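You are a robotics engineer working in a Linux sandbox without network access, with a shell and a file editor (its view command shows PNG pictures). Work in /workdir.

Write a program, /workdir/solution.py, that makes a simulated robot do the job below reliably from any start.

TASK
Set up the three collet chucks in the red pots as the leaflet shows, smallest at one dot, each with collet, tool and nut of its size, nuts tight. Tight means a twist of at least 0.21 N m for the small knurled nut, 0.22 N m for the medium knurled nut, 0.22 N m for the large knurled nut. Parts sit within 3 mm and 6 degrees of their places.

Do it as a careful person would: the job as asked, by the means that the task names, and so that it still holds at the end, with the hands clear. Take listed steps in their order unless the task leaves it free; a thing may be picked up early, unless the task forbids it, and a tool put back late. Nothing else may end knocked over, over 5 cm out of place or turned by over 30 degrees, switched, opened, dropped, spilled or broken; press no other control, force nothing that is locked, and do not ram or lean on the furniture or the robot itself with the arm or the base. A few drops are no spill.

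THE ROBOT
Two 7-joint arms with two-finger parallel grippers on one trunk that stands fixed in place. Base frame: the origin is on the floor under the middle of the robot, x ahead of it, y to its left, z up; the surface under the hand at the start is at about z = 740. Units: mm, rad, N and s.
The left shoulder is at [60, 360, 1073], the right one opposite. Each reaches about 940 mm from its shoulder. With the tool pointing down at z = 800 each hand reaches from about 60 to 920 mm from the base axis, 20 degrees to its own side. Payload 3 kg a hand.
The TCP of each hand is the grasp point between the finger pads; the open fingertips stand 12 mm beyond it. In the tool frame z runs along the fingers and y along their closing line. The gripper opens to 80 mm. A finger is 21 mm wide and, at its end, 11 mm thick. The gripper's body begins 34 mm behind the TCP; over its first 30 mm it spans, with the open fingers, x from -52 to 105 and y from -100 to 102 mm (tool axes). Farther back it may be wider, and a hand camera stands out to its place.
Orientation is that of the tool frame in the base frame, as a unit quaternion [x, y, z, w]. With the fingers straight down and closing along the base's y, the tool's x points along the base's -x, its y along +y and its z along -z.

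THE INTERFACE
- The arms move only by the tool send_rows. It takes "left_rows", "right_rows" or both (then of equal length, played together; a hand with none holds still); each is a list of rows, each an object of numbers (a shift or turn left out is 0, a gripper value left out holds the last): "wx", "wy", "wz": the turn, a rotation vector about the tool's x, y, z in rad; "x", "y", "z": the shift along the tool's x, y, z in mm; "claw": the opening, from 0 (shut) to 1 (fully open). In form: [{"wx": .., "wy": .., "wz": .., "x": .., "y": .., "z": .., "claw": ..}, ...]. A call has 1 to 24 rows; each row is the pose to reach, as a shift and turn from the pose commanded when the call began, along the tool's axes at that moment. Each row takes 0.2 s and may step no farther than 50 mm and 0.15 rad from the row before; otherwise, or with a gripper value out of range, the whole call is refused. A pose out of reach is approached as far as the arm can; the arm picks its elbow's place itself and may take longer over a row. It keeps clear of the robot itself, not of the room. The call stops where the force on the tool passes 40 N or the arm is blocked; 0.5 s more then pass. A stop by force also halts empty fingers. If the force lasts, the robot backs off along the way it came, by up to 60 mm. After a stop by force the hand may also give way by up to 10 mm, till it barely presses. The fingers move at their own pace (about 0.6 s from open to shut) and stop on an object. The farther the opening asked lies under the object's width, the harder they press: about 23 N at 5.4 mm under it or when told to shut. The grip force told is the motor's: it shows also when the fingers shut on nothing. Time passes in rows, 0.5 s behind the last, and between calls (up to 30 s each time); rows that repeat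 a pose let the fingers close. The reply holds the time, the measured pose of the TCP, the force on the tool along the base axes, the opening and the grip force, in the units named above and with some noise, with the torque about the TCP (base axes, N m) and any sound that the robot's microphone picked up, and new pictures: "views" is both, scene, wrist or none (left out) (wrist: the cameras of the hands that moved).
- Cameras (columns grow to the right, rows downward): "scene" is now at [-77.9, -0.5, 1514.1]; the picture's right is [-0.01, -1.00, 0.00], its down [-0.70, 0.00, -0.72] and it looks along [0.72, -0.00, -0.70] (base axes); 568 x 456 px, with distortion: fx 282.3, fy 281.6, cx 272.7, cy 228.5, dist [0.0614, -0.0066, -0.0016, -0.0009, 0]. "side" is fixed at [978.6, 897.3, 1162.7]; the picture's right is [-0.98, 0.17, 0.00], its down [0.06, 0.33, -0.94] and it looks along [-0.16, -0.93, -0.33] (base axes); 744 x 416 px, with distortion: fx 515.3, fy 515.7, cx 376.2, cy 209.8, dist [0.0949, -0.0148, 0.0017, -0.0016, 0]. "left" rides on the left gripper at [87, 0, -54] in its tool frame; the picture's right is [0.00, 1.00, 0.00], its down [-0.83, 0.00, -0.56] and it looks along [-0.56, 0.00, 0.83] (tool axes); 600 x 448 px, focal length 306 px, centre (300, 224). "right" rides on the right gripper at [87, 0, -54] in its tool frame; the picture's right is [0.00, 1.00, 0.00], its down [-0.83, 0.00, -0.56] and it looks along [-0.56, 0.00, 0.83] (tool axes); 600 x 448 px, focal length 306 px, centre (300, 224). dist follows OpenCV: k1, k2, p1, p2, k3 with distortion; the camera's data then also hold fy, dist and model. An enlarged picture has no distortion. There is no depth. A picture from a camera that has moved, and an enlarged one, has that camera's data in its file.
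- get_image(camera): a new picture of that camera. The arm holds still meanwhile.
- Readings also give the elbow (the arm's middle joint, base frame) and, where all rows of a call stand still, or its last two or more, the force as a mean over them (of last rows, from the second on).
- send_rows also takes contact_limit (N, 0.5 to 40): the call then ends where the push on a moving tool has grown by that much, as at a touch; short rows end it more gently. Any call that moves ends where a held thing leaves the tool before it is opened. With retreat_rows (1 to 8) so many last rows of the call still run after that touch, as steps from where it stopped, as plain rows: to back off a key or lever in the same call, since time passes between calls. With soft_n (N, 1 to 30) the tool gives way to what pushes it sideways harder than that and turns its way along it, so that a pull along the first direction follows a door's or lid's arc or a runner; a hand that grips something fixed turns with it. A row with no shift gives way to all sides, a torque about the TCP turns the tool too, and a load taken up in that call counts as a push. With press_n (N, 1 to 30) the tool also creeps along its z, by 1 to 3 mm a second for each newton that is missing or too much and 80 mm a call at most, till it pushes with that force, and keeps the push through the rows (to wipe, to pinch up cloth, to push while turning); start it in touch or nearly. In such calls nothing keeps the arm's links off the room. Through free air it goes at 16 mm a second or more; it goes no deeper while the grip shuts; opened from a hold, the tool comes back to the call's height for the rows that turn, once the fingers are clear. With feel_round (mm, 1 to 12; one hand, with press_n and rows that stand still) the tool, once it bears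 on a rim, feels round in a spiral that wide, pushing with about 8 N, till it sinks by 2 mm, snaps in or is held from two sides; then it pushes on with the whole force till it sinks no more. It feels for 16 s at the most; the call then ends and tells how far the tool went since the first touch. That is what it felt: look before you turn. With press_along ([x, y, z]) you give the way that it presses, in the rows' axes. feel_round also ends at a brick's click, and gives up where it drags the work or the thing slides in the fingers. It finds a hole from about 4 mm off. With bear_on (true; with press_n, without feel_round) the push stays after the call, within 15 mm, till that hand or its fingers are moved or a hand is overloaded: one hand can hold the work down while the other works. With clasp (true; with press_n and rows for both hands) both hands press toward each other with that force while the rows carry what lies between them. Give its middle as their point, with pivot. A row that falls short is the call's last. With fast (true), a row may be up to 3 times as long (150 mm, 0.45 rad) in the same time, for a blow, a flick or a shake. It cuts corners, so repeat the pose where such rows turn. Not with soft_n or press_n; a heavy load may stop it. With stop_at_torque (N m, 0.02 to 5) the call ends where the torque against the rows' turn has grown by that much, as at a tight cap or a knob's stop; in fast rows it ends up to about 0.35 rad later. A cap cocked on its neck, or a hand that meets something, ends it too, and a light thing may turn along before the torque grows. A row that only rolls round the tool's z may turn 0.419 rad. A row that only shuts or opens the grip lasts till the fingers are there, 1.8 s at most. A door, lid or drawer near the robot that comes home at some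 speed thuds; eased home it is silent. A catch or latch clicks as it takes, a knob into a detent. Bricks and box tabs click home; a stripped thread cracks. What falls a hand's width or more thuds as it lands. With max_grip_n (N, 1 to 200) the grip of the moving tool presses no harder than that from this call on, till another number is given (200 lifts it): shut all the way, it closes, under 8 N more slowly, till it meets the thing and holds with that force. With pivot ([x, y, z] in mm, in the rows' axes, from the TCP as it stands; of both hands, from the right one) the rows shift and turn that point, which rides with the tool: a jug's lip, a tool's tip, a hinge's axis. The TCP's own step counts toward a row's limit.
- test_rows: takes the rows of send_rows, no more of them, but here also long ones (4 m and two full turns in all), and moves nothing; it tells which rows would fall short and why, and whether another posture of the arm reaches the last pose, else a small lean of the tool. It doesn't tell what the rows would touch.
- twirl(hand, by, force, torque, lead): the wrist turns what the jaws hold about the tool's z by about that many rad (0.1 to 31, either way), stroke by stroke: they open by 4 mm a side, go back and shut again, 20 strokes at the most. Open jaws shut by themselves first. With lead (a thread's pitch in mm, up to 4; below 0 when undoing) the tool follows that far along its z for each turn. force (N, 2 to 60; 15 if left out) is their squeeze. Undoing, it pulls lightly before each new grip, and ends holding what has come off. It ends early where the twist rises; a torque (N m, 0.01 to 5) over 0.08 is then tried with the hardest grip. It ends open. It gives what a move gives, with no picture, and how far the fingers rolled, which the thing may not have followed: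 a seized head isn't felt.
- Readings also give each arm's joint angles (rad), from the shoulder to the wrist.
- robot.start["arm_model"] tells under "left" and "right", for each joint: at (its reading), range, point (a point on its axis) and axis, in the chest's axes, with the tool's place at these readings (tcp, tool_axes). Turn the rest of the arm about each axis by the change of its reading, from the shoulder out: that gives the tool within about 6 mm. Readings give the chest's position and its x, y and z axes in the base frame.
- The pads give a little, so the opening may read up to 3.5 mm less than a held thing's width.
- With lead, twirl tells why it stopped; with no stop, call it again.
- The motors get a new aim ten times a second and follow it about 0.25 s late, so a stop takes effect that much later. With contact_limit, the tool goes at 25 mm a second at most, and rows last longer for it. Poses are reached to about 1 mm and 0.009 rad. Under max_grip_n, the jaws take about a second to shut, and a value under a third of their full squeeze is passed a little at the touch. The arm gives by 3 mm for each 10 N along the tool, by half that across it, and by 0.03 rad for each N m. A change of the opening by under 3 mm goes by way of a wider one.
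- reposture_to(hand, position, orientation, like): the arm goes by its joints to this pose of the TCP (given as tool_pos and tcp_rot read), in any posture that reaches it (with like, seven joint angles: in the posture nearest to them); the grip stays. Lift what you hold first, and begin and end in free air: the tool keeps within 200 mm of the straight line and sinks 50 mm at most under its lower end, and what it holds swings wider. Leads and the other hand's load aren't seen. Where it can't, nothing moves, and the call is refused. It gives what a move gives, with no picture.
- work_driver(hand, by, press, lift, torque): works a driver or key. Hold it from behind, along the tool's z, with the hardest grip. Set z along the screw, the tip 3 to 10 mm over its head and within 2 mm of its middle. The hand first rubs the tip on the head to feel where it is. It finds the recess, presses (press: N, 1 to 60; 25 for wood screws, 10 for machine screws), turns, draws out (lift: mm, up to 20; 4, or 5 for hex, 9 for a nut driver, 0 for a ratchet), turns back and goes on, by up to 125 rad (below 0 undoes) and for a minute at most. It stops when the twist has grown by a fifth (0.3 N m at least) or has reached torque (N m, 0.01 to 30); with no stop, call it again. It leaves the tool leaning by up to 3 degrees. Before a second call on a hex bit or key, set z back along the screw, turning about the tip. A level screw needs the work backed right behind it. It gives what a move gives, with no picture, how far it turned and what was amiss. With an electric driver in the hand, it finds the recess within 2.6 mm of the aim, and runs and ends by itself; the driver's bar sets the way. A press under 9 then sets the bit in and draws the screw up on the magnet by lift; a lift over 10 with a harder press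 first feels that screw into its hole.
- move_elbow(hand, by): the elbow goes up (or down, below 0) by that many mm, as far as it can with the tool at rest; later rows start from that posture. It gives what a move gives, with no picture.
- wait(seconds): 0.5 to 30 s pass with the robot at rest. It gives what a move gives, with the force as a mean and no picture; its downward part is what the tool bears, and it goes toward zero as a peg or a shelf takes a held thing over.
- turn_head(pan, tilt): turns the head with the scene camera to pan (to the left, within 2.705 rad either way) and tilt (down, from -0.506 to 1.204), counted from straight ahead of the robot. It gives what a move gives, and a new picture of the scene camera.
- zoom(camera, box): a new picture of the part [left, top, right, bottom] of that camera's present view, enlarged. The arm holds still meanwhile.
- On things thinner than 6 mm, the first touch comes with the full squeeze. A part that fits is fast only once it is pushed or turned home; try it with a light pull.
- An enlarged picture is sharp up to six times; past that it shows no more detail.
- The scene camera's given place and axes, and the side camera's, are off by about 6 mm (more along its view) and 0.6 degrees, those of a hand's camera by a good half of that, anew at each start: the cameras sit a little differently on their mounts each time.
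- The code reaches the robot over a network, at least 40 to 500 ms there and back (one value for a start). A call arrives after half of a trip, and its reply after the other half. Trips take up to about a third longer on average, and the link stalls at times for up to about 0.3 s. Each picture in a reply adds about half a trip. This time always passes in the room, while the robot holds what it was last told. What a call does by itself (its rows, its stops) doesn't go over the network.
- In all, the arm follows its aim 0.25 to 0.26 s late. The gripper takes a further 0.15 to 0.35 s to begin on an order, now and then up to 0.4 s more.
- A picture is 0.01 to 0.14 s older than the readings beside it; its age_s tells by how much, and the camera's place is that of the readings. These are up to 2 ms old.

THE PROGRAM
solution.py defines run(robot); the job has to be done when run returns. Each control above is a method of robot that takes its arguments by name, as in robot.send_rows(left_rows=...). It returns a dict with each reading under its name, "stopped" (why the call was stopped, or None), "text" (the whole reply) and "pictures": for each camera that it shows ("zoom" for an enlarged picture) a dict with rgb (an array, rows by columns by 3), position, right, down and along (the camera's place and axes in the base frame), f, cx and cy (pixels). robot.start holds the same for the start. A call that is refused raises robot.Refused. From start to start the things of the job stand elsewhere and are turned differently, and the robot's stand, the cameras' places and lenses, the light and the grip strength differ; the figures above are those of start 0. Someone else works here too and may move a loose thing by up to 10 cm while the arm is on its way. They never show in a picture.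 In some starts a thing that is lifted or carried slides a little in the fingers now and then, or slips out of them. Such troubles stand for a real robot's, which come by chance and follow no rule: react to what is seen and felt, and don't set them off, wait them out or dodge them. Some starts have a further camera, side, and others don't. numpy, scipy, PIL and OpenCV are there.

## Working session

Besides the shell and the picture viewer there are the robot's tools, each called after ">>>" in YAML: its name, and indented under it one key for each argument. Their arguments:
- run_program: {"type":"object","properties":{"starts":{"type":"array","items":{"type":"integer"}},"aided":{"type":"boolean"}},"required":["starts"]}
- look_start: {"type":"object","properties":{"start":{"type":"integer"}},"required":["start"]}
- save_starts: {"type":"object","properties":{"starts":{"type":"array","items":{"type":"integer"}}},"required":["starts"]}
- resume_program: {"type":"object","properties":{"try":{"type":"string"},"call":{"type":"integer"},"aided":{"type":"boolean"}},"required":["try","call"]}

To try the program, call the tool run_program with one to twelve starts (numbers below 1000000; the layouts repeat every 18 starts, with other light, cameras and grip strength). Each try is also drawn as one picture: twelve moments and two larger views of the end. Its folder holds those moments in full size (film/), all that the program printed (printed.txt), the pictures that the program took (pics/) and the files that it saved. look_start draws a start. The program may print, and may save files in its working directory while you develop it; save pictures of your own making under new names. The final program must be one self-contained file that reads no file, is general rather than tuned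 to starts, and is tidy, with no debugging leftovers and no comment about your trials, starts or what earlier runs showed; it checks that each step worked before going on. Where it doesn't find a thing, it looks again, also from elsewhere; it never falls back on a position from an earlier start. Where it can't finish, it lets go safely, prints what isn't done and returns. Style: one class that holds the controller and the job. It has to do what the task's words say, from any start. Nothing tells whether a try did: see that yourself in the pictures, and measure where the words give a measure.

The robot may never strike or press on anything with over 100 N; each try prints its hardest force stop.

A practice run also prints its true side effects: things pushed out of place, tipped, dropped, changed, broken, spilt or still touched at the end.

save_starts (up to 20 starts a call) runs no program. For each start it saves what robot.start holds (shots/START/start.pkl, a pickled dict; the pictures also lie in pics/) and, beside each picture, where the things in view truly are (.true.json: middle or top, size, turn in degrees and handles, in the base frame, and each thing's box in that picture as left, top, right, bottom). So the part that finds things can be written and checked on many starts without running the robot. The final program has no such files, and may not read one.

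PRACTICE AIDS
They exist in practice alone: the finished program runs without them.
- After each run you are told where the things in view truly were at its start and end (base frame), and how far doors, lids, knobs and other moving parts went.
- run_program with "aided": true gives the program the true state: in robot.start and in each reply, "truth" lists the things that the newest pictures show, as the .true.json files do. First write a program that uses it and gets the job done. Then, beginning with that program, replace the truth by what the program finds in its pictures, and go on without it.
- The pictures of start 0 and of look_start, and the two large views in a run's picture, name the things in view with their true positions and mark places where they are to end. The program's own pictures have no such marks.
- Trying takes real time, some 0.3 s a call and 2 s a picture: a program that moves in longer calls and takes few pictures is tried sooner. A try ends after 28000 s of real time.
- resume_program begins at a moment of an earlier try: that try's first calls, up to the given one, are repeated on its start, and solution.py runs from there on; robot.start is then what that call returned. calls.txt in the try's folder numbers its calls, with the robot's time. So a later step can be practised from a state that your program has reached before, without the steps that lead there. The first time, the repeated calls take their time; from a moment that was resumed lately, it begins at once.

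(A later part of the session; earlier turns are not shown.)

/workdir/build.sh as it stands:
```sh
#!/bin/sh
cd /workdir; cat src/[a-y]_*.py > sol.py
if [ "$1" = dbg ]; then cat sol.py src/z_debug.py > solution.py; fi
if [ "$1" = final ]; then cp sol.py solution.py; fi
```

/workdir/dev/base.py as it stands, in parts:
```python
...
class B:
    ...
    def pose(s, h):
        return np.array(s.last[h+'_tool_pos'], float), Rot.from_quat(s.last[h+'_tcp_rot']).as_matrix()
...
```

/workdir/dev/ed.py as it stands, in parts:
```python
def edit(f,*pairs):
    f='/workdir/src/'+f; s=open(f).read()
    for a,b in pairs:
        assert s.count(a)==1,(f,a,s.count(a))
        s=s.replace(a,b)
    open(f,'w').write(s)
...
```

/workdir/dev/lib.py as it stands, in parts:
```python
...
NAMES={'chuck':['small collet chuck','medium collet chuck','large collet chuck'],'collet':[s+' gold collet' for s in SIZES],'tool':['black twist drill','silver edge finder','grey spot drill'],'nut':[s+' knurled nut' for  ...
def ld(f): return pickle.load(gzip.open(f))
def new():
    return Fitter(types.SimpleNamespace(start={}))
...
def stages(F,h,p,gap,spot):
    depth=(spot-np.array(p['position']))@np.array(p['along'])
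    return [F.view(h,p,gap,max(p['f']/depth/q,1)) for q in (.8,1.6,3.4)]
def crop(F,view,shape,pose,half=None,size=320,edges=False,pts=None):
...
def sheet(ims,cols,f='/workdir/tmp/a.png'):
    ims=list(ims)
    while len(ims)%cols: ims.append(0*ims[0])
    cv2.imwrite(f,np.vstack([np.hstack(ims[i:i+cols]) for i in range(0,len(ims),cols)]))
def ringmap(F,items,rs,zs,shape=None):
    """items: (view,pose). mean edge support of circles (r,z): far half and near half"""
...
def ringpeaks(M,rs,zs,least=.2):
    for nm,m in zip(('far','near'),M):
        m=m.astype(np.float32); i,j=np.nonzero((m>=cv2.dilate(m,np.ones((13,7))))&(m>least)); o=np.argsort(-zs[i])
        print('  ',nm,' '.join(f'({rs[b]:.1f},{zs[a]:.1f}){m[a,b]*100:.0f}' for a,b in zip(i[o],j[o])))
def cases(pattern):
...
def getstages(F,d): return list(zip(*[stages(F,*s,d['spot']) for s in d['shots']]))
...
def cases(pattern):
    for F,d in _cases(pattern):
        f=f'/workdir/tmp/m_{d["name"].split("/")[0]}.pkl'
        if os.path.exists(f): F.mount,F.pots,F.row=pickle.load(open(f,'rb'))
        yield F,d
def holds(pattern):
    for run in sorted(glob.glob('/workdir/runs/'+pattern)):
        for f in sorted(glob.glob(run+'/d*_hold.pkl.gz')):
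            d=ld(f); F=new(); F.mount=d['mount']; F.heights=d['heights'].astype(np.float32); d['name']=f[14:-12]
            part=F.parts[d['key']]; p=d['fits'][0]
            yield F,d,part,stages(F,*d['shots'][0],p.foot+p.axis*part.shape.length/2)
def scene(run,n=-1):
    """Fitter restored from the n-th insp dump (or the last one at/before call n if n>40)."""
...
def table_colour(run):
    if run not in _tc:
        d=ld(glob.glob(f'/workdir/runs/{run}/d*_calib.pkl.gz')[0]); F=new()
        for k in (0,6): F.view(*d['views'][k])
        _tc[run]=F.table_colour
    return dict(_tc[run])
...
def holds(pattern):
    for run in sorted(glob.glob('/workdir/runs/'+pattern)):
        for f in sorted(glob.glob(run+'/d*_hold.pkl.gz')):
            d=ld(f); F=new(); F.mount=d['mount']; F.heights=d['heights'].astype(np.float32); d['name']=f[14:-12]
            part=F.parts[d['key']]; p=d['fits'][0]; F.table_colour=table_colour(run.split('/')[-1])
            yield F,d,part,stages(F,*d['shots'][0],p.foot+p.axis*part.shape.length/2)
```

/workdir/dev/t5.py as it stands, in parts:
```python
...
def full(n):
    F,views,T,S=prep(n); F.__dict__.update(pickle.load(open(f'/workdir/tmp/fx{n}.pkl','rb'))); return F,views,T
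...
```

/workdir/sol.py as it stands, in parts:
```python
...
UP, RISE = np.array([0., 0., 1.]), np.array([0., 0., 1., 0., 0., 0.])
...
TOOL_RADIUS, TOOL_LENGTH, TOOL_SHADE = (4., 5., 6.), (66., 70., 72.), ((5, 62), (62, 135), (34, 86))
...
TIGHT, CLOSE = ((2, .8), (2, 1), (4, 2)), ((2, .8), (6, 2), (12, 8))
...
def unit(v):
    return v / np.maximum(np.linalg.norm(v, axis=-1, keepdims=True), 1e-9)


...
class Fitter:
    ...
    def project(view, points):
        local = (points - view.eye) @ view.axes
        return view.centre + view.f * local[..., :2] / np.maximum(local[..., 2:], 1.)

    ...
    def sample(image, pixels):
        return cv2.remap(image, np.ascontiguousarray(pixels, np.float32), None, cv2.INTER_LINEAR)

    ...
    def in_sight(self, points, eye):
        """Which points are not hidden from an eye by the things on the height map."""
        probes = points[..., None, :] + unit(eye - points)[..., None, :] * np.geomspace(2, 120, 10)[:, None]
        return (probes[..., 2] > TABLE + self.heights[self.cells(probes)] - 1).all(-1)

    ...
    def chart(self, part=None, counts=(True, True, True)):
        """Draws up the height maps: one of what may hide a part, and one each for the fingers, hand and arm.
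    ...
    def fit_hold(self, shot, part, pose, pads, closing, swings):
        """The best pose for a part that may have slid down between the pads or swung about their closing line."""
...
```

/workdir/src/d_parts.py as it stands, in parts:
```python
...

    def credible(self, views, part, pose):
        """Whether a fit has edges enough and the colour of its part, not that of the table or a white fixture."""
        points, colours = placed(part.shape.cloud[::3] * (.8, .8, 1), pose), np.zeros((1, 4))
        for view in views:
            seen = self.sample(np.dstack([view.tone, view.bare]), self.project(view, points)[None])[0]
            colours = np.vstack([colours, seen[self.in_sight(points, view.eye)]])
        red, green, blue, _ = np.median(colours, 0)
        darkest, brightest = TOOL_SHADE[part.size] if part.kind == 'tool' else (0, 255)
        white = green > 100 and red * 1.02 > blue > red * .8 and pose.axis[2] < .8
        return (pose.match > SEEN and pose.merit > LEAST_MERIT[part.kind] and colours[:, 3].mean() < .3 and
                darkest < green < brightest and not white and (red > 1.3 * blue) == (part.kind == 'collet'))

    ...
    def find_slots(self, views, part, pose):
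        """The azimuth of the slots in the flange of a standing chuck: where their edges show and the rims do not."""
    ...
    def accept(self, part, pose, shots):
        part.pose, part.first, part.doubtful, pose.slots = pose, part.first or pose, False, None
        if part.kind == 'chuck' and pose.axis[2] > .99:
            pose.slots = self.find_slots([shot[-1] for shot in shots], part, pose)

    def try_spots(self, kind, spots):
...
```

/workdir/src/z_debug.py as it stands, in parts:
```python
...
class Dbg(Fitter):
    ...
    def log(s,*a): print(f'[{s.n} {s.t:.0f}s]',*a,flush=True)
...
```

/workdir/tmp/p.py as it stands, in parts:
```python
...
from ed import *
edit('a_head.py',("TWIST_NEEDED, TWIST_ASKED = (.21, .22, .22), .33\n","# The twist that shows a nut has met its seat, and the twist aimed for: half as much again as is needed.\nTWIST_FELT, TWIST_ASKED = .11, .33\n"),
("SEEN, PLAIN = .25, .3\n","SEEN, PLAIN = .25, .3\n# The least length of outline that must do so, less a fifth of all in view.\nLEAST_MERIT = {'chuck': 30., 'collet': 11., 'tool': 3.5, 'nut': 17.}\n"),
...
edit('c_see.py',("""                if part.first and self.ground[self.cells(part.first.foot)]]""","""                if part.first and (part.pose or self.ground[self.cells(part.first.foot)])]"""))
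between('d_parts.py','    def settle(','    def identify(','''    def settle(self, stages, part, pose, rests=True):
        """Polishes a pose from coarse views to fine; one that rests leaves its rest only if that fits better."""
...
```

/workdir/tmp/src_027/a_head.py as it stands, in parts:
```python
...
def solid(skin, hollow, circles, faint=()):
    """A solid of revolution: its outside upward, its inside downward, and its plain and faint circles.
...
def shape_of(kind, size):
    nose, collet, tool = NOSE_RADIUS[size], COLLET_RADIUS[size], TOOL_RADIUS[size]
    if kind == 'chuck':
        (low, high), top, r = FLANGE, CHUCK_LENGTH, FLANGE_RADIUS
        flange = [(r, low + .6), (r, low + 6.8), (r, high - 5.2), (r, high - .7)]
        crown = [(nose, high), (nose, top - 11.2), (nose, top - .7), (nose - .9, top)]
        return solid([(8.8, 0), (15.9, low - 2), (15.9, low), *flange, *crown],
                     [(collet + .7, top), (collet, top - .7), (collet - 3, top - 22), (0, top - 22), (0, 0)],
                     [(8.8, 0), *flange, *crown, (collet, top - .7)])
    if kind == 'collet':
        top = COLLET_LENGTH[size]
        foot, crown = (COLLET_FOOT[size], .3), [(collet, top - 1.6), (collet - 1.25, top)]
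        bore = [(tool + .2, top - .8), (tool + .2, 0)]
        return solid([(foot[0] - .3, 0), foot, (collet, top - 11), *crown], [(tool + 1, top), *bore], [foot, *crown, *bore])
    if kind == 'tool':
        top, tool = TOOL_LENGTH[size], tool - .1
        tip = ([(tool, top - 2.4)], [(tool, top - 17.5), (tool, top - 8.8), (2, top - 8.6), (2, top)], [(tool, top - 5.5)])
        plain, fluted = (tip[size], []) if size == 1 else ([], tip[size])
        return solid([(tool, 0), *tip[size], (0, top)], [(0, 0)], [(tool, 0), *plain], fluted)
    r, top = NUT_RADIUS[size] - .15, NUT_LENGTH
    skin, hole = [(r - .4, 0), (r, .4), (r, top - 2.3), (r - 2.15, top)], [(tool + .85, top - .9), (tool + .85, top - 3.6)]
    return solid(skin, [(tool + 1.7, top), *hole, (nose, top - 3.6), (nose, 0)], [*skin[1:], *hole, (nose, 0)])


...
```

View /workdir/tmp/a.png

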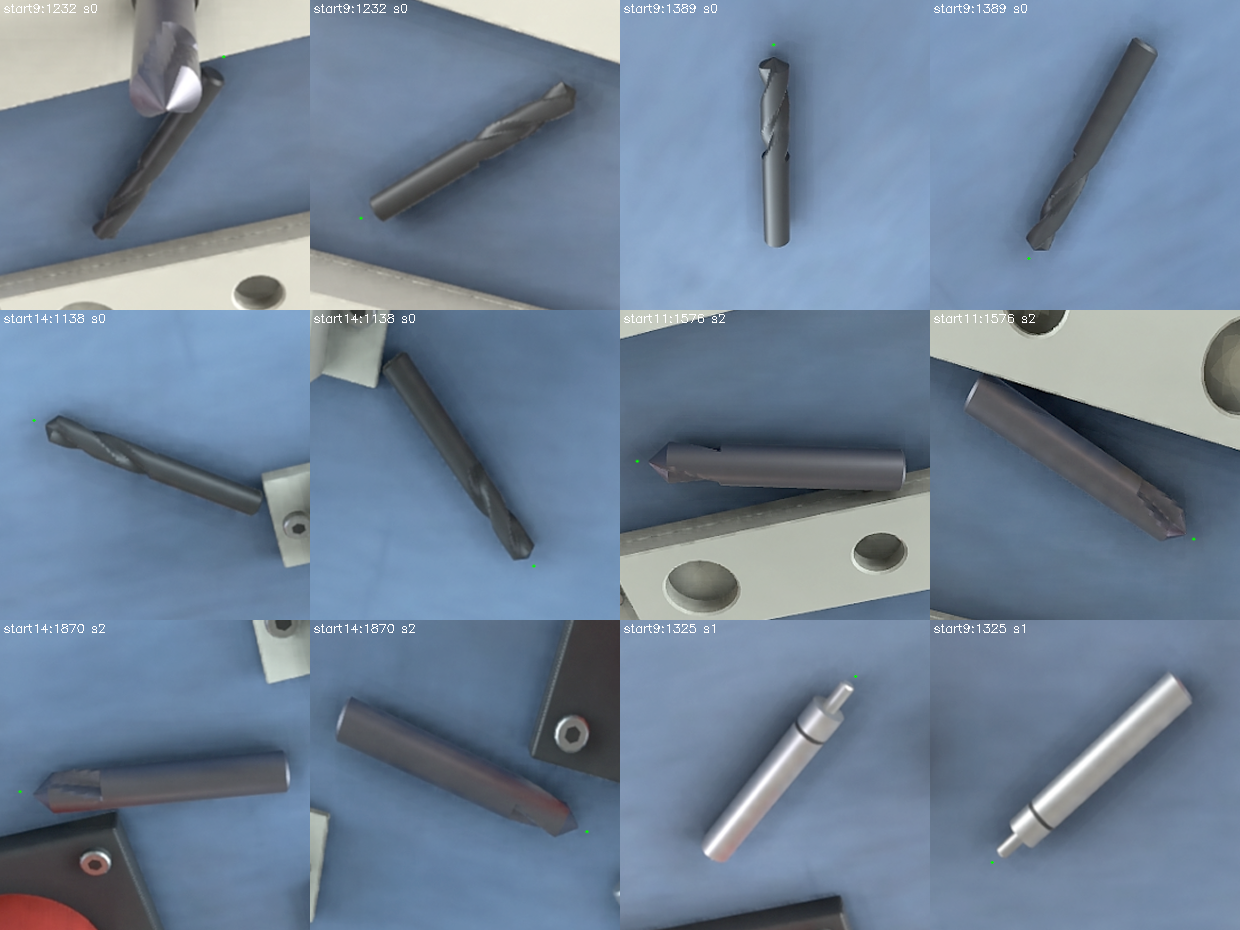

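```bash
cd /workdir/dev; export OMP_NUM_THREADS=1 OPENBLAS_NUM_THREADS=1; cat > x2.py <<'E'
from lib import *
def rough(F,views,part,pose):
    tot=np.zeros(2); cnt=np.zeros(2)+1e-6
    for view in views:
        side=unit(np.cross(pose.axis,view.eye-pose.foot))
        points=pose.foot+np.linspace(.06,.94,41)[:,None]*part.shape.length*pose.axis+side*part.shape.radius*np.linspace(-.6,.6,5)[:,None,None]
        shade=np.log(F.sample(view.tone,F.project(view,points))[...,1]+10); seen=F.in_sight(points+UP*part.shape.radius,view.eye)
        seen=seen[:,1:]&seen[:,:-1]; ch=np.minimum(abs(np.diff(shade,axis=1)),.1)*seen
        tot+=ch.reshape(5,2,20).sum((0,2)); cnt+=seen.reshape(5,2,20).sum((0,2))
    return tot/cnt
last=None
for f in sorted(glob.glob('/workdir/runs/02[67]_*/d*_insp.pkl.gz')):
    d=ld(f)
    for k,p in zip(d['keys'],d['fits']):
        if k[0]=='tool' and p is not None and abs(p.axis[2])<.5:
            t=d['truth'][NAMES['tool'][k[1]]]; c=p.foot+p.axis*TOOL_LENGTH[k[1]]/2
            if np.linalg.norm(c-t['centre'])<8:
                run=f.split('/')[-2]; F,d=scene(run,int(f.split('/d')[-1][:4])); F.table_colour=table_colour(run); F.chart(F.parts[k])
                r=rough(F,getstages(F,d)[2],F.parts[k],p); print(f'{f[16:-12]} s{k[1]} {r[1]/r[0]:.1f}',end=' | ')
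E
timeout 550 python3 x2.py; cat > x3.py <<'E'
from lib import *
ims=[]
for F,d,part,shot in holds('027_start9'):
    if int(d['name'][-4:]) in (569,575,578,586,681,687):
        t=d['truth'][NAMES[part.kind][part.size]]; print(d['name'],np.degrees(d['swings'][[0,-1]]),t['centre'],t['tilt'],d['tool'][0],d['fits'][1].axis)
        ims.append(crop(F,shot[2],part.shape,d['fits'][1],size=400))
sheet(ims,3)
E
timeout 200 python3 x3.py
```

```text
6_start10/d0892 s1 4.2 | 6_start10/d0997 s1 2.2 | 6_start10/d1411 s1 2.8 | 6_start10/d1667 s1 2.8 | 6_start14/d1079 s1 2.5 | 6_start14/d1534 s1 2.3 | 6_start14/d1870 s2 2.3 | 6_start14/d1902 s2 2.0 | 6_start14/d1970 s2 1.9 | 6_start7/d0943 s1 2.5 | 6_start7/d1039 s2 0.8 | 6_start7/d1084 s1 2.7 | 6_start7/d1180 s2 2.2 | 6_start7/d1234 s2 1.8 | 7_start1/d1254 s0 2.9 | 7_start1/d1431 s0 2.9 | 7_start1/d1450 s0 3.2 | 7_start1/d1471 s0 4.2 | 7_start1/d1491 s0 3.6 | 7_start1/d1511 s0 2.3 | 7_start1/d1526 s0 2.8 | 7_start1/d1545 s0 4.1 | 7_start11/d1483 s0 1.8 | 7_start11/d1576 s2 1.8 | 7_start11/d1606 s2 2.7 | 7_start11/d1654 s0 3.9 | 7_start11/d1665 s0 1.8 | 7_start11/d1676 s0 2.0 | 7_start14/d1138 s0 3.4 | 7_start14/d1231 s1 1.6 | 7_start14/d1291 s0 3.2 | 7_start14/d1304 s1 2.8 | 7_start14/d1349 s1 3.1 | 7_start14/d1359 s1 2.3 | 7_start14/d1369 s1 2.1 | 7_start14/d1379 s1 2.7 | 7_start14/d1389 s1 2.0 | 7_start14/d1399 s1 2.7 | 7_start6/d1100 s0 2.7 | 7_start6/d1194 s1 2.5 | 7_start6/d1297 s0 3.3 | 7_start6/d1493 s0 1.5 | 7_start6/d1505 s1 2.2 | 7_start6/d1515 s0 3.7 | 7_start6/d1526 s1 1.9 | 7_start6/d1536 s0 3.5 | 7_start6/d1549 s1 2.1 | 7_start6/d1559 s0 3.2 | 7_start6/d1570 s1 2.1 | 7_start6/d1580 s0 4.0 | 7_start6/d1591 s1 1.9 | 7_start6/d1601 s0 3.8 | 7_start6/d1614 s1 1.8 | 7_start6/d1625 s0 3.8 | 7_start6/d1638 s1 2.0 | 7_start9/d1232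 s0 0.6 | 7_start9/d1325 s1 2.9 | 7_start9/d1389 s0 3.9 | 7_start9/d1451 s0 3.3 | 027_start9/d0569 [-8. 64.] [494.0, -179.0, 836.0] 63 [ 463.1 -172.9  856.4] [-0.87  0.13  0.47]
027_start9/d0575 [-8. 64.] [565.0, 11.0, 878.0] 8 [573.5   6.3 915.7] [-0.07  0.04  1.  ]
027_start9/d0578 [-8. 64.] [562.0, 15.0, 880.0] 12 [572.3   8.3 916. ] [-0. -0.  1.]
027_start9/d0586 [-8. 64.] [561.0, 14.0, 880.0] 13 [572.3   7.6 916. ] [-0.    0.01  1.  ]
027_start9/d0681 [-8. 64.] [439.0, -39.0, 845.0] 64 [408.8 -31.4 864.1] [-0.86  0.21  0.46]
027_start9/d0687 [-8. 64.] [571.0, 14.0, 877.0] 5 [568.8   7.7 913.3] [-0.    0.01  1.  ]
```

View /workdir/tmp/a.png

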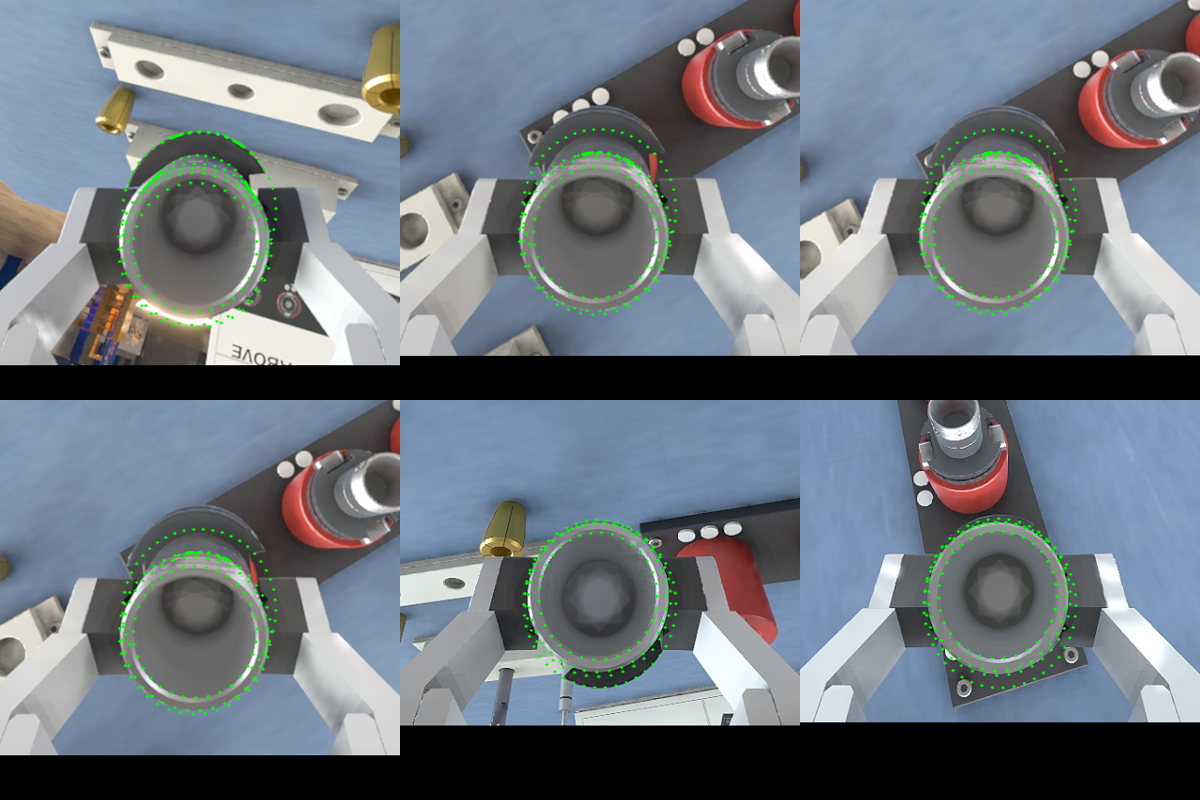

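```bash
cd /workdir/dev; export OMP_NUM_THREADS=1 OPENBLAS_NUM_THREADS=1; cat > x4.py <<'E'
from lib import *
items={0:[],1:[],2:[]}
for F,d in cases('025_start[04]'):
    if d['keys'][0][0]!='chuck': continue
    k,p=max(((k,p) for k,p in zip(d['keys'],d['fits']) if p),key=lambda x:x[1].merit,default=(0,0))
    if p and p.axis[2]>.99:
        items[k[1]]+= [(getstages(F,d)[2][1],p)]
for F,d,part,shot in holds('02[57]_start[369]*'):
    if part.kind=='chuck':
        p=d['fits'][1]; t=d['truth'][NAMES['chuck'][part.size]]
        if np.linalg.norm(p.foot+p.axis*51.2-t['centre'])<1.5 and unit(shot[2].eye-p.foot-p.axis*100)@p.axis>.9: items[part.size].append((shot[2],p))
rs,zs=np.arange(3,12,.2),np.arange(55,95,.5); ims=[]
for s,it in items.items():
    print(s,len(it)); M=ringmap(F,it,rs,zs); ringpeaks(M,rs,zs,.25)
    ims+=[cv2.resize(cv2.applyColorMap((m.clip(0,.6)*400).astype(np.uint8),cv2.COLORMAP_TURBO)[::-1],(180,320)) for m in M]
sheet(ims,6)
E
timeout 550 python3 x4.py
```

```text
0 4
   far (11.4,94.5)37 (6.4,89.0)44 (11.2,84.5)26 (11.0,77.5)27
   near (7.0,94.0)46 (11.2,92.5)55 (11.0,84.0)33 (11.2,78.0)31 (11.0,66.5)54
1 4
   far (10.2,93.5)29 (7.4,85.5)51
   near (9.0,94.5)52 (11.8,87.5)35 (3.0,70.0)29 (11.0,65.5)26 (11.8,62.0)38
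2 5
   far (9.6,85.0)40 (4.0,82.5)45 (10.0,78.0)51
   near (11.4,92.5)49 (4.2,87.0)36 (10.6,77.5)31
```

View /workdir/tmp/a.png

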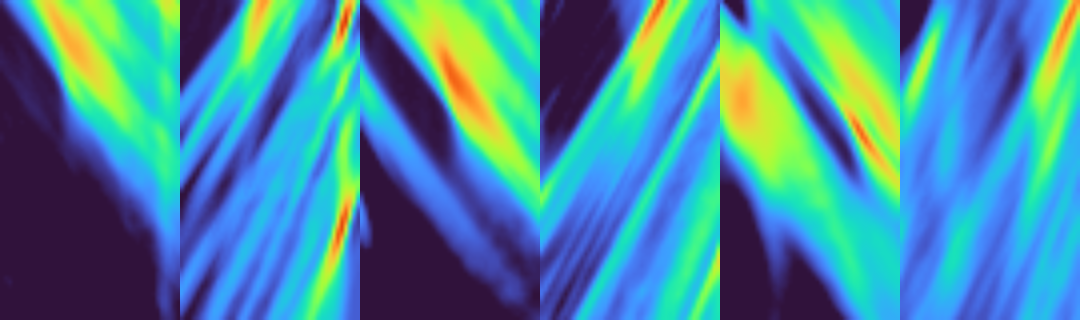

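```bash
cd /workdir/dev; export OMP_NUM_THREADS=1 OPENBLAS_NUM_THREADS=1; cat > v7.py <<'E'
from lib import *
E=[]
for pat in sys.argv[1:]:
  for run in sorted(glob.glob('/workdir/runs/'+pat)):
    for f in sorted(glob.glob(run+'/d*_hold.pkl.gz')):
        d=ld(f)
        if d['key'][0]!='chuck' or 'swings' not in d: continue
        F=new(); F.mount=d['mount']; F.heights=d['heights'].astype(np.float32); F.table_colour=table_colour(run.split('/')[-1])
        part=F.parts[d['key']]; p=d['fits'][0]; shot=stages(F,*d['shots'][0],p.foot+p.axis*part.shape.length/2)
        s=F.fit_hold(shot,part,p,d['pads'],d['tool'][1][:,1],d['swings']); t=d['truth'][NAMES['chuck'][part.size]]
        e=np.linalg.norm(s.foot+s.axis*51.2-t['centre']); tilt=np.degrees(np.arccos(s.axis[2].clip(-1,1))); E.append((e,s.match))
        if e>2.2 or s.match<.28: print(f[16:-12],part.size,f'm {s.match:.2f} err {e:.1f} tilt {tilt:.0f}/{t["tilt"]}',end=' | ')
E=np.array(E); print('\n',len(E),np.median(E,0),E.mean(0))
E
timeout 280 python3 v7.py '02[567]_*'; cat > e1.py <<'E'
from ed import *
edit('a_head.py',("""        return solid([(8.8, 0), (15.9, low - 2), (15.9, low), *flange, *crown],
                     [(collet + .7, top), (collet, top - .7), (collet - 3, top - 22), (0, top - 22), (0, 0)],
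                     [(8.8, 0), *flange, *crown, (collet, top - .7)])
""","""        bore = [(collet, top - .7), (.77 * collet, top - 1.87 * collet)]
        return solid([(8.8, 0), (15.9, low - 2), (15.9, low), *flange, *crown],
                     [(collet + .7, top), *bore, (0, bore[1][1]), (0, 0)], [(8.8, 0), *flange, *crown, *bore])
"""))
edit('d_parts.py',("""    def credible(self""","""    def tip_first(self, views, part, pose):
        \"\"\"The pose of a lying tool, end for end if need be: along its shank the shading changes least.\"\"\"
        changes, counts = np.zeros(2), np.full(2, 1e-6)
        for view in views:
            side = unit(np.cross(pose.axis, view.eye - pose.foot)) * part.shape.radius
            points = (pose.foot + np.linspace(.06, .94, 41)[:, None] * part.shape.length * pose.axis +
                      np.linspace(-.6, .6, 5)[:, None, None] * side)
            shade = np.log(self.sample(view.tone, self.project(view, points))[..., 1] + 10)
            seen = self.in_sight(points + UP * part.shape.radius, view.eye)
            seen = (seen[:, 1:] & seen[:, :-1]).reshape(5, 2, 20)
            changes += (np.minimum(abs(np.diff(shade)), .1).reshape(5, 2, 20) * seen).sum((0, 2))
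            counts += seen.sum((0, 2))
        if changes[0] * counts[1] > changes[1] * counts[0]:
            pose.foot, pose.axis = pose.foot + pose.axis * part.shape.length, -pose.axis
        return pose

    def credible(self"""),
("""        if part.kind == 'chuck' and pose.axis[2] > .99:
            pose.slots = self.find_slots([shot[-1] for shot in shots], part, pose)
""","""        views = [shot[-1] for shot in shots]
        if part.kind == 'chuck' and pose.axis[2] > .99:
            pose.slots = self.find_slots(views, part, pose)
        if part.kind == 'tool' and pose.axis[2] < .9:
            self.check_ends(views, part, pose)
"""),
("def tip_first(self","def check_ends(self"),
('"""The pose of a lying tool, end for end if need be:','"""Turns the pose of a lying tool end for end if need be:'),
("""pose.axis * part.shape.length, -pose.axis
        return pose
""","""pose.axis * part.shape.length, -pose.axis
"""))
E
python3 e1.py; ../build.sh; timeout 280 python3 v7.py '02[567]_*'
```

```text
5_start13/d0259 1 m 0.42 err 2.3 tilt 1/2 | 6_start14/d0218 2 m 0.32 err 3.5 tilt 2/0 | 7_start9/d0575 2 m 0.37 err 9.6 tilt 5/8 | 7_start9/d0578 2 m 0.38 err 9.2 tilt 0/12 | 7_start9/d0586 2 m 0.39 err 9.9 tilt 0/13 | 7_start9/d0594 2 m 0.39 err 10.0 tilt 0/13 | 7_start9/d0681 2 m 0.52 err 2.6 tilt 63/64 | 7_start9/d0687 2 m 0.37 err 4.8 tilt 1/5 | 
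 130 [0.72 0.44] [1.07 0.44]
5_start13/d0259 1 m 0.43 err 3.0 tilt 1/2 | 6_start14/d0218 2 m 0.32 err 3.5 tilt 2/0 | 7_start9/d0681 2 m 0.51 err 2.9 tilt 63/64 | 
 130 [0.73 0.44] [0.81 0.44]
```

```bash
cd /workdir; ./build.sh dbg; python3 -m py_compile solution.py && echo ok; mkdir -p tmp/src_028; cp src/* tmp/src_028/; du -sh runs; df -h /workdir | tail -1
```

```text
ok
3.8G	runs
/dev/vda        252G  5.4G   76G   7% /
```

>>> run_program:
  starts: [19,21,23,24,27,29]
  aided: true

```text
start 19: the program ran to its end; ended at 1463 s after 844 calls; force stops 0; side effects: none; picture: runs/028_start19/film.png
truly, at the start (base frame, mm): small collet chuck middle [598.0, 212.0, 791.0], turned -50.0 degrees; small gold collet middle [591.0, -215.0, 754.0], turned -178.0 degrees; black twist drill middle [760.0, -286.0, 778.0], turned -90.0 degrees; medium collet chuck middle [790.0, 105.0, 791.0], turned -112.0 degrees; medium gold collet middle [790.0, -407.0, 756.0], turned -130.0 degrees; silver edge finder middle [760.0, -174.0, 780.0], turned -50.0 degrees; large collet chuck middle [518.0, 15.0, 791.0], turned 88.0 degrees; large gold collet middle [511.0, -97.0, 757.0], turned 169.0 degrees; grey spot drill middle [760.0, -230.0, 781.0], turned -10.0 degrees; small knurled nut middle [540.0, -313.0, 751.0], turned 72.0 degrees; medium knurled nut middle [505.0, -152.0, 751.0], turned -60.0 degrees; large knurled nut middle [530.0, -231.0, 751.0], turned -63.0 degrees
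truly, at the end (base frame, mm): small collet chuck middle [670.0, 140.0, 805.0], turned -91.0 degrees; small gold collet middle [670.0, 140.0, 852.0], turned -175.0 degrees; black twist drill middle [670.0, 140.0, 871.0], turned -136.0 degrees; medium collet chuck middle [670.0, 50.0, 805.0], turned 89.0 degrees; medium gold collet middle [670.0, 50.0, 850.0], turned -114.0 degrees; silver edge finder middle [670.0, 50.0, 869.0], turned -50.0 degrees; large collet chuck middle [670.0, -40.0, 805.0], turned 90.0 degrees; large gold collet middle [670.0, -40.0, 849.0], turned 170.0 degrees; grey spot drill middle [670.0, -40.0, 868.0], turned -10.0 degrees; small knurled nut middle [670.0, 140.0, 859.0], turned -48.0 degrees; medium knurled nut middle [670.0, 50.0, 859.0], turned -75.0 degrees; large knurled nut middle [670.0, -40.0, 859.0], turned -80.0 degrees
-0.3  0.1] tt0
[820 1362s]    twirl None [669.8, -40.0, 878.7] [-0.7, 0.9, -0.2] 63.3 : 13.317 strokes: 5
[821 1430s]    twirl None [670.4, -40.1, 876.4] [-0.8, -0.7, 0.1] 62.7 : 13.317 strokes: 6
[829 1442s]   wring True 2 strokes
[841 1456s]  = large nut [670. -40. 859.] t0 m0.41 E[ 0.  -0.1  0.1] tt0
[841 1456s] TIGHT large nut phi 17.0
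All three chucks are set up.
                                                                                                                                                                                                                                                                                                                                                                                                                                                                                                                                                                                                                                                                                                                                                                                                                                                                                                                                                                                                                                                                                                                                                                                                                                                                                                                                                                                                                                                                                                                                                                                                                                                                                                                                                                                                                                                                                                                                                                                                                                                                                                                                                                                    
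END 844 1463.4 ++++++++++++

start 21: the program ran to its end; ended at 1883 s after 997 calls; force stops 0; side effects: none; picture: runs/028_start21/film.png
truly, at the start (base frame, mm): small collet chuck middle [749.0, 29.0, 791.0], turned -92.0 degrees; small gold collet middle [632.0, -239.0, 754.0], turned -29.0 degrees; black twist drill middle [710.0, -336.0, 778.0], turned -90.0 degrees; medium collet chuck middle [801.0, 163.0, 791.0], turned 19.0 degrees; medium gold collet middle [658.0, -335.0, 756.0], turned -157.0 degrees; silver edge finder middle [710.0, -224.0, 780.0], turned -50.0 degrees; large collet chuck middle [576.0, 151.0, 791.0], turned 87.0 degrees; large gold collet middle [719.0, -142.0, 757.0], turned 166.0 degrees; grey spot drill middle [710.0, -280.0, 781.0], turned -10.0 degrees; small knurled nut middle [518.0, -388.0, 751.0], turned -79.0 degrees; medium knurled nut middle [485.0, -61.0, 751.0], turned 178.0 degrees; large knurled nut middle [532.0, -313.0, 751.0], turned -70.0 degrees
truly, at the end (base frame, mm): small collet chuck middle [620.0, 90.0, 805.0], turned 89.0 degrees; small gold collet middle [620.0, 90.0, 852.0], turned -35.0 degrees; black twist drill middle [620.0, 90.0, 871.0], turned -169.0 degrees; medium collet chuck middle [620.0, 0.0, 805.0], turned 89.0 degrees; medium gold collet middle [620.0, 0.0, 850.0], turned -139.0 degrees; silver edge finder middle [620.0, 0.0, 869.0], turned -47.0 degrees; large collet chuck middle [620.0, -90.0, 805.0], turned 90.0 degrees; large gold collet middle [620.0, -90.0, 849.0], turned -179.0 degrees; grey spot drill middle [621.0, -90.0, 868.0], turned -8.0 degrees; small knurled nut middle [620.0, 90.0, 859.0], turned -131.0 degrees; medium knurled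 nut middle [620.0, 0.0, 859.0], turned 155.0 degrees; large knurled nut middle [620.0, -90.0, 859.0], turned -72.0 degrees
[982 1790s]    twirl None [620.5, -90.3, 877.7] [0.6, 0.4, -0.4] 63.3 : 13.317 strokes: 5
[983 1864s]    twirl the twist at the wrist rose to the torque asked for [620.5, -90.3, 875.1] [0.9, -0.2, 0.4] 63.2 : 12.758 strokes: 7 stop
[994 1876s]  = large nut [621. -90. 860.] t1 m0.36 E[ 0.6 -0.1  0.5] tt0
[994 1876s] TIGHT large nut phi 14.0
All three chucks are set up.
                                                                                                                                                                                                                                                                                                                                                                                                                                                                                                                                                                                                                                                                                                                                                                                                                                                                                                                                                                                                                                                                                                                                                                                                                                                                                                                                                                                                                                                                                                                                                                                                                                                                                                                                                                                                                                                                                                                                                                                 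                                                                                                                                                                                                   
END 997 1883.4 ++++++++++++

start 23: the program ran to its end; ended at 1505 s after 776 calls; force stops 0; side effects: none; picture: runs/028_start23/film.png
truly, at the start (base frame, mm): small collet chuck middle [644.0, 408.0, 762.0], turned -60.0 degrees; small gold collet middle [654.0, -144.0, 754.0], turned -162.0 degrees; black twist drill middle [710.0, -286.0, 778.0], turned -90.0 degrees; medium collet chuck middle [767.0, 297.0, 791.0], turned -70.0 degrees; medium gold collet middle [638.0, -275.0, 756.0], turned -34.0 degrees; silver edge finder middle [710.0, -174.0, 780.0], turned -50.0 degrees; large collet chuck middle [525.0, 300.0, 800.0], turned -50.0 degrees; large gold collet middle [484.0, -133.0, 757.0], turned 73.0 degrees; grey spot drill middle [710.0, -230.0, 781.0], turned -10.0 degrees; small knurled nut middle [508.0, -353.0, 751.0], turned -6.0 degrees; medium knurled nut middle [450.0, -47.0, 751.0], turned 28.0 degrees; large knurled nut middle [511.0, -270.0, 751.0], turned -101.0 degrees
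truly, at the end (base frame, mm): small collet chuck middle [620.0, 140.0, 805.0], turned -91.0 degrees; small gold collet middle [620.0, 140.0, 852.0], turned -77.0 degrees; black twist drill middle [620.0, 140.0, 871.0], turned -149.0 degrees; medium collet chuck middle [620.0, 50.0, 805.0], turned -89.0 degrees; medium gold collet middle [620.0, 50.0, 850.0], turned -35.0 degrees; silver edge finder middle [620.0, 50.0, 869.0], turned -50.0 degrees; large collet chuck middle [620.0, -40.0, 805.0], turned -90.0 degrees; large gold collet middle [620.0, -40.0, 849.0], turned 74.0 degrees; grey spot drill middle [620.0, -40.0, 868.0], turned -8.0 degrees; small knurled nut middle [620.0, 140.0, 859.0], turned 133.0 degrees; medium knurled nut middle [620.0, 50.0, 859.0], turned 15.0 degrees; large knurled nut middle [620.0, -40.0, 859.0], turned -71.0 degrees
.  -0. ] tt0
[753 1405s]    twirl None [619.6, -39.9, 878.2] [-0.5, -0.1, -1.3] 63.6 : 13.317 strokes: 5
[754 1472s]    twirl None [620.3, -40.0, 875.7] [-0.2, -0.5, -0.9] 63.6 : 13.317 strokes: 6
[762 1484s]   wring True 2 strokes
[773 1498s]  = large nut [620. -40. 859.] t1 m0.40 E[ 0.1 -0.4  0.2] tt0
[773 1498s] TIGHT large nut phi 15.0
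All three chucks are set up.
                                                                                                                                                                                                                                                                                                                                                                                                                                                                                                                                                                                                                                                                                                                                                                                                                                                                                                                                                                                                                                                                                                                                                                                                                                                                                                                                                                                                                                                                                                                                                                                                                                                                                                                                                                                                                                                                                                                                                                                                                                                                                                                                                                                    
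END 776 1505.0 ++++++++++++

start 24: the program ran to its end; ended at 1767 s after 913 calls; force stops 0; side effects: none; picture: runs/028_start24/film.png
truly, at the start (base frame, mm): small collet chuck middle [418.0, 124.0, 791.0], turned -47.0 degrees; small gold collet middle [513.0, -270.0, 754.0], turned -56.0 degrees; black twist drill middle [660.0, -336.0, 778.0], turned -90.0 degrees; medium collet chuck middle [633.0, 150.0, 761.0], turned -94.0 degrees; medium gold collet middle [607.0, -314.0, 756.0], turned 162.0 degrees; silver edge finder middle [660.0, -224.0, 780.0], turned -50.0 degrees; large collet chuck middle [459.0, 51.0, 791.0], turned -168.0 degrees; large gold collet middle [460.0, -252.0, 757.0], turned 174.0 degrees; grey spot drill middle [660.0, -280.0, 781.0], turned -10.0 degrees; small knurled nut middle [601.0, -487.0, 751.0], turned 151.0 degrees; medium knurled nut middle [465.0, -116.0, 751.0], turned 36.0 degrees; large knurled nut middle [467.0, -328.0, 751.0], turned -173.0 degrees; leaflet middle [842.0, 44.0, 873.0], turned -101.0 degrees
truly, at the end (base frame, mm): small collet chuck middle [570.0, 90.0, 805.0], turned -91.0 degrees; small gold collet middle [570.0, 90.0, 852.0], turned -73.0 degrees; black twist drill middle [570.0, 90.0, 871.0], turned -90.0 degrees; medium collet chuck middle [570.0, 0.0, 805.0], turned -89.0 degrees; medium gold collet middle [570.0, 0.0, 850.0], turned 165.0 degrees; silver edge finder middle [570.0, 0.0, 869.0], turned -43.0 degrees; large collet chuck middle [570.0, -90.0, 805.0], turned -89.0 degrees; large gold collet middle [570.0, -90.0, 849.0], turned 175.0 degrees; grey spot drill middle [570.0, -91.0, 868.0], turned -4.0 degrees; small knurled nut middle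 [570.0, 90.0, 859.0], turned 122.0 degrees; medium knurled nut middle [570.0, 0.0, 859.0], turned 162.0 degrees; large knurled nut middle [570.0, -90.0, 859.0], turned 167.0 degrees
2 -0.2  0.4] tt0
[891 1667s]    twirl None [569.6, -90.0, 878.0] [-0.4, 0.3, 0.7] 63.3 : 13.317 strokes: 5
[892 1734s]    twirl None [569.5, -90.5, 875.2] [-0.9, 0.1, 0.0] 63.3 : 13.317 strokes: 6
[900 1748s]   wring True 2 strokes
[911 1760s]  = large nut [570. -90. 859.] t0 m0.39 E[-0.   0.   0.1] tt0
[911 1760s] TIGHT large nut phi 20.0
All three chucks are set up.
                                                                                                                                                                                                                                                                                                                                                                                                                                                                                                                                                                                                                                                                                                                                                                                                                                                                                                                                                                                                                                                                                                                                                                                                                                                                                                                                                                                                                                                                                                                                                                                                                                                                                                                                                                                                                                                                                                                      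                                                                                                                                                                                                                                                              
END 913 1766.4 ++++++++++++

start 27: the program ran to its end; ended at 1318 s after 745 calls; force stops 0; side effects: none; picture: runs/028_start27/film.png
truly, at the start (base frame, mm): small collet chuck middle [580.0, 476.0, 791.0], turned 127.0 degrees; small gold collet middle [514.0, -182.0, 754.0], turned -147.0 degrees; black twist drill middle [660.0, -236.0, 778.0], turned -90.0 degrees; medium collet chuck middle [706.0, 444.0, 791.0], turned 26.0 degrees; medium gold collet middle [601.0, -265.0, 756.0], turned -164.0 degrees; silver edge finder middle [660.0, -124.0, 780.0], turned -50.0 degrees; large collet chuck middle [469.0, 449.0, 791.0], turned -92.0 degrees; large gold collet middle [495.0, -114.0, 757.0], turned 148.0 degrees; grey spot drill middle [660.0, -180.0, 781.0], turned -10.0 degrees; small knurled nut middle [404.0, -310.0, 751.0], turned -168.0 degrees; medium knurled nut middle [393.0, 58.0, 751.0], turned 92.0 degrees; large knurled nut middle [408.0, -207.0, 751.0], turned 34.0 degrees; leaflet middle [911.0, 46.0, 873.0], turned -79.0 degrees
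truly, at the end (base frame, mm): small collet chuck middle [570.0, 190.0, 805.0], turned 89.0 degrees; small gold collet middle [569.0, 190.0, 852.0], turned -150.0 degrees; black twist drill middle [569.0, 190.0, 871.0], turned 89.0 degrees; medium collet chuck middle [570.0, 100.0, 805.0], turned 90.0 degrees; medium gold collet middle [570.0, 100.0, 850.0], turned -159.0 degrees; silver edge finder middle [570.0, 100.0, 869.0], turned -48.0 degrees; large collet chuck middle [570.0, 10.0, 805.0], turned -90.0 degrees; large gold collet middle [570.0, 10.0, 849.0], turned 148.0 degrees; grey spot drill middle [569.0, 10.0, 868.0], turned -9.0 degrees; small knurled nut middle [570.0, 190.0, 859.0], turned 86.0 degrees; medium knurled nut middle [570.0, 100.0, 859.0], turned 77.0 degrees; large knurled nut middle [570.0, 10.0, 859.0], turned 17.0 degrees
E[ 0.2 -0.4  0. ] tt0
[722 1219s]    twirl None [569.3, 10.1, 878.3] [0.3, 0.0, 0.3] 62.4 : 13.317 strokes: 5
[723 1288s]    twirl None [569.6, 9.6, 878.0] [0.1, 0.2, 0.5] 63.3 : 13.317 strokes: 6
[731 1300s]   wring True 2 strokes
[742 1311s]  = large nut [569.  10. 860.] t1 m0.39 E[-0.6  0.4  0.9] tt0
[742 1311s] TIGHT large nut phi 16.0
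All three chucks are set up.
                                                                                                                                                                                                                                                                                                                                                                                                                                                                                                                                                                                                                                                                                                                                                                                                                                                                                                                                                                                                                                                                                                                                                                                                                                                                                                                                                                                                                                                                                                                                                                                                                                                                                                                                                                                                                                                                                                                                                                                                                                                                                                                                                                                    
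END 745 1317.8 ++++++++++++

start 29: the program ran to its end; ended at 1329 s after 754 calls; force stops 0; side effects: none; picture: runs/028_start29/film.png
truly, at the start (base frame, mm): small collet chuck middle [562.0, 227.0, 780.0], turned -177.0 degrees; small gold collet middle [578.0, -230.0, 754.0], turned -142.0 degrees; black twist drill middle [610.0, -286.0, 778.0], turned -90.0 degrees; medium collet chuck middle [598.0, 81.0, 791.0], turned 147.0 degrees; medium gold collet middle [551.0, -354.0, 756.0], turned 129.0 degrees; silver edge finder middle [610.0, -174.0, 780.0], turned -50.0 degrees; large collet chuck middle [455.0, 65.0, 791.0], turned 45.0 degrees; large gold collet middle [500.0, -174.0, 762.0], turned -90.0 degrees; grey spot drill middle [610.0, -230.0, 781.0], turned -10.0 degrees; small knurled nut middle [420.0, -256.0, 751.0], turned 17.0 degrees; medium knurled nut middle [387.0, -95.0, 751.0], turned 111.0 degrees; large knurled nut middle [396.0, -158.0, 751.0], turned -12.0 degrees; leaflet middle [795.0, -12.0, 873.0], turned -84.0 degrees
truly, at the end (base frame, mm): small collet chuck middle [520.0, 140.0, 805.0], turned -91.0 degrees; small gold collet middle [520.0, 140.0, 852.0], turned 65.0 degrees; black twist drill middle [520.0, 140.0, 871.0], turned -91.0 degrees; medium collet chuck middle [520.0, 50.0, 805.0], turned -91.0 degrees; medium gold collet middle [519.0, 50.0, 850.0], turned 129.0 degrees; silver edge finder middle [519.0, 50.0, 869.0], turned -49.0 degrees; large collet chuck middle [520.0, -40.0, 805.0], turned 90.0 degrees; large gold collet middle [520.0, -40.0, 849.0], turned -90.0 degrees; grey spot drill middle [520.0, -40.0, 868.0], turned -9.0 degrees; small knurled nut middle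 [520.0, 140.0, 859.0], turned 3.0 degrees; medium knurled nut middle [520.0, 50.0, 859.0], turned 127.0 degrees; large knurled nut middle [520.0, -40.0, 859.0], turned -29.0 degrees
4 -0.2  0.3] tt0
[732 1232s]    twirl None [520.1, -39.8, 878.5] [0.0, 0.1, 0.6] 63.5 : 13.317 strokes: 5
[733 1302s]    twirl None [520.0, -40.8, 875.7] [-0.5, 0.5, -1.1] 63.4 : 13.317 strokes: 6
[741 1314s]   wring True 2 strokes
[752 1323s]  = large nut [520. -40. 859.] t1 m0.42 E[-0.3  0.3 -0.3] tt0
[752 1323s] TIGHT large nut phi 17.0
All three chucks are set up.
                                                                                                                                                                                                                                                                                                                                                                                                                                                                                                                                                                                                                                                                                                                                                                                                                                                                                                                                                                                                                                                                                                                                                                                                                                                                                                                                                                                                                                                                                                                                                                                                                                                                                                                                                                                                                                                                                                                      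                                                                                                                                                                                                                                                              
END 754 1329.1 ++++++++++++
```

```bash
cd /workdir; cat > dev/odd.sh <<'E'
#!/bin/sh
# odd.sh RUN : everything out of the ordinary
for f in /workdir/runs/$1_start*/printed.txt; do echo "== ${f#/workdir/runs/}" $(grep TIGHT\  $f | sed 's/.*phi//' | tr '\n' ' ') $(grep " took" $f | head -1 | awk '{print $(NF-1)}')N; grep "again\|SHORT\|stopped in\|NOPLAN\|ESCAPE\|REPLAN\|Giving\|Not done\|Error\|TIME\|FAILED\|NUDGE" $f | sed 's/  */ /g; s/; the commanded pose.*//' | cut -c1-${2:-150}; done
E
chmod +x dev/odd.sh; dev/odd.sh 028
```

```text
== 028_start19/printed.txt 14.0 14.0 17.0 45.2N
[118 162s] SHORT left [634.2 225.16 890.72 -2.88 0. 0. ] [ 4.5 -0.36 -1.72 0. -0.01 0.01] [-0.03, 0.396, 0.264, 2.053, -0.143, 0.71, -2.557]
[192 256s] SHORT left [669.46 49.68 844.8 -3.4 -0.18 0. ] [1.64 0.82 4.7 0. 0. 0. ] [0.113, 0.84, 0.456, 1.447, -0.333, 1.115, -2.763]
the small collet may have been moved; trying again
the small tool may have been moved; trying again
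[561 748s] SHORT right [ 759.79 -174.5 844. 0.52 -0. 0. ] [3.31 4. 4.9 0. 0. 0. ] [0.182, 0.824, 0.108, 1.417, -0.099, 0.906, -0.208]
[570 759s] SHORT right [670.91 50.52 941.9 0.52 0. 0. ] [ 0.39 2.38 -4.2 -0. -0. -0.01] [0.48, 0.74, 0.161, 1.326, -0.127, 1.089, 0.136]
[743 1105s] SHORT left [670.2 49.7 923.2 -2.88 -0.01 0. ] [-0.3 2.7 -5.4 0. 0. -0.01] [0.096, 0.628, 0.445, 1.635, -0.321, 0.96, -2.218]
== 028_start21/printed.txt 21.0 22.0 14.0 27.3N
the hand did not get down to the large chuck; trying again
[229 314s] SHORT left [ 350. 520. 1080. -0.6 0. 0. ] [-4.6 -0.3 -1.5 0.01 -0. 0. ] [-0.065, -0.778, -0.398, 2.697, -0.297, 1.194, -0.84]
[442 587s] send_rows stopped in row 15 (right hand): the held thing left the tool
the right hand did not get through: stopped in row 15 (right hand): the held thing left the tool
[859 1570s] send_rows stopped in row 12 (right hand): the held thing left the tool
the right hand did not get through: stopped in row 12 (right hand): the held thing left the tool
== 028_start23/printed.txt 25.0 14.0 15.0 30.1N
== 028_start24/printed.txt 12.0 14.0 20.0 37.7N
[57 94s] SHORT right [604.39 -9.76 910.62 2.88 0. 0. ] [-1.39 -1.64 4.38 -0. 0. -0. ] [0.141, 0.52, 0.473, 1.827, -0.302, 0.862, -2.119]
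[291 467s] SHORT left [ 350. 520. 1080. -0.6 0. 0. ] [-4.2 -2.1 0.7 -0. -0. 0. ] [-0.218, -0.744, -0.258, 2.697, -0.187, 1.178, -0.942]
[293 472s] SHORT right [ 575.34 -331.7 846.07 0.52 0. 0. ] [ 0.76 5.1 0.83 0. -0. 0.01] [-0.003, 0.3, 0.063, 2.339, -0.028, 0.508, -0.443]
[418 658s] SHORT left [ 350. 520. 1080. -0.6 0. 0. ] [ 0.1 -2.9 -4.2 -0. -0. -0. ] [-0.634, -0.709, 0.124, 2.702, 0.091, 1.147, -1.178]
[582 894s] SHORT right [ 601.49 -487.58 804.9 2.62 -0.17 0. ] [-4.29 0.78 2.1 -0. -0.01 0. ] [0.166, 0.562, -0.41, 2.053, 0.384, 0.782, -3.126]
[653 1113s] send_rows stopped in row 8 (left hand): the held thing left the tool
the left hand did not get through: stopped in row 8 (left hand): the held thing left the tool
[686 1166s] SHORT left [ 587.58 224.2 1048.27 1.1 0.38 0. ] [-0.28 -1.2 5.13 -0.01 -0. 0. ] [0.346, 0.084, -0.208, 2.009, 0.4, 1.216, 1.058]
[795 1358s] send_rows stopped in row 3 (right hand): it sank and bears again, or is held from two sides; the commanded pos [568.6, -1.6, 880.4] [0.4, 
[839 1543s] send_rows stopped in row 3 (right hand): the held thing left the tool
the right hand did not get through: stopped in row 3 (right hand): the held thing left the tool
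== 028_start27/printed.txt 14.0 15.0 16.0 43.2N
[482 641s] send_rows stopped in row 3 (right hand): it sank and bears again, or is held from two sides; the commanded pos [570.3, 98.4, 889.4] [-0.6, 
== 028_start29/printed.txt 13.0 13.0 17.0 40.9N
```

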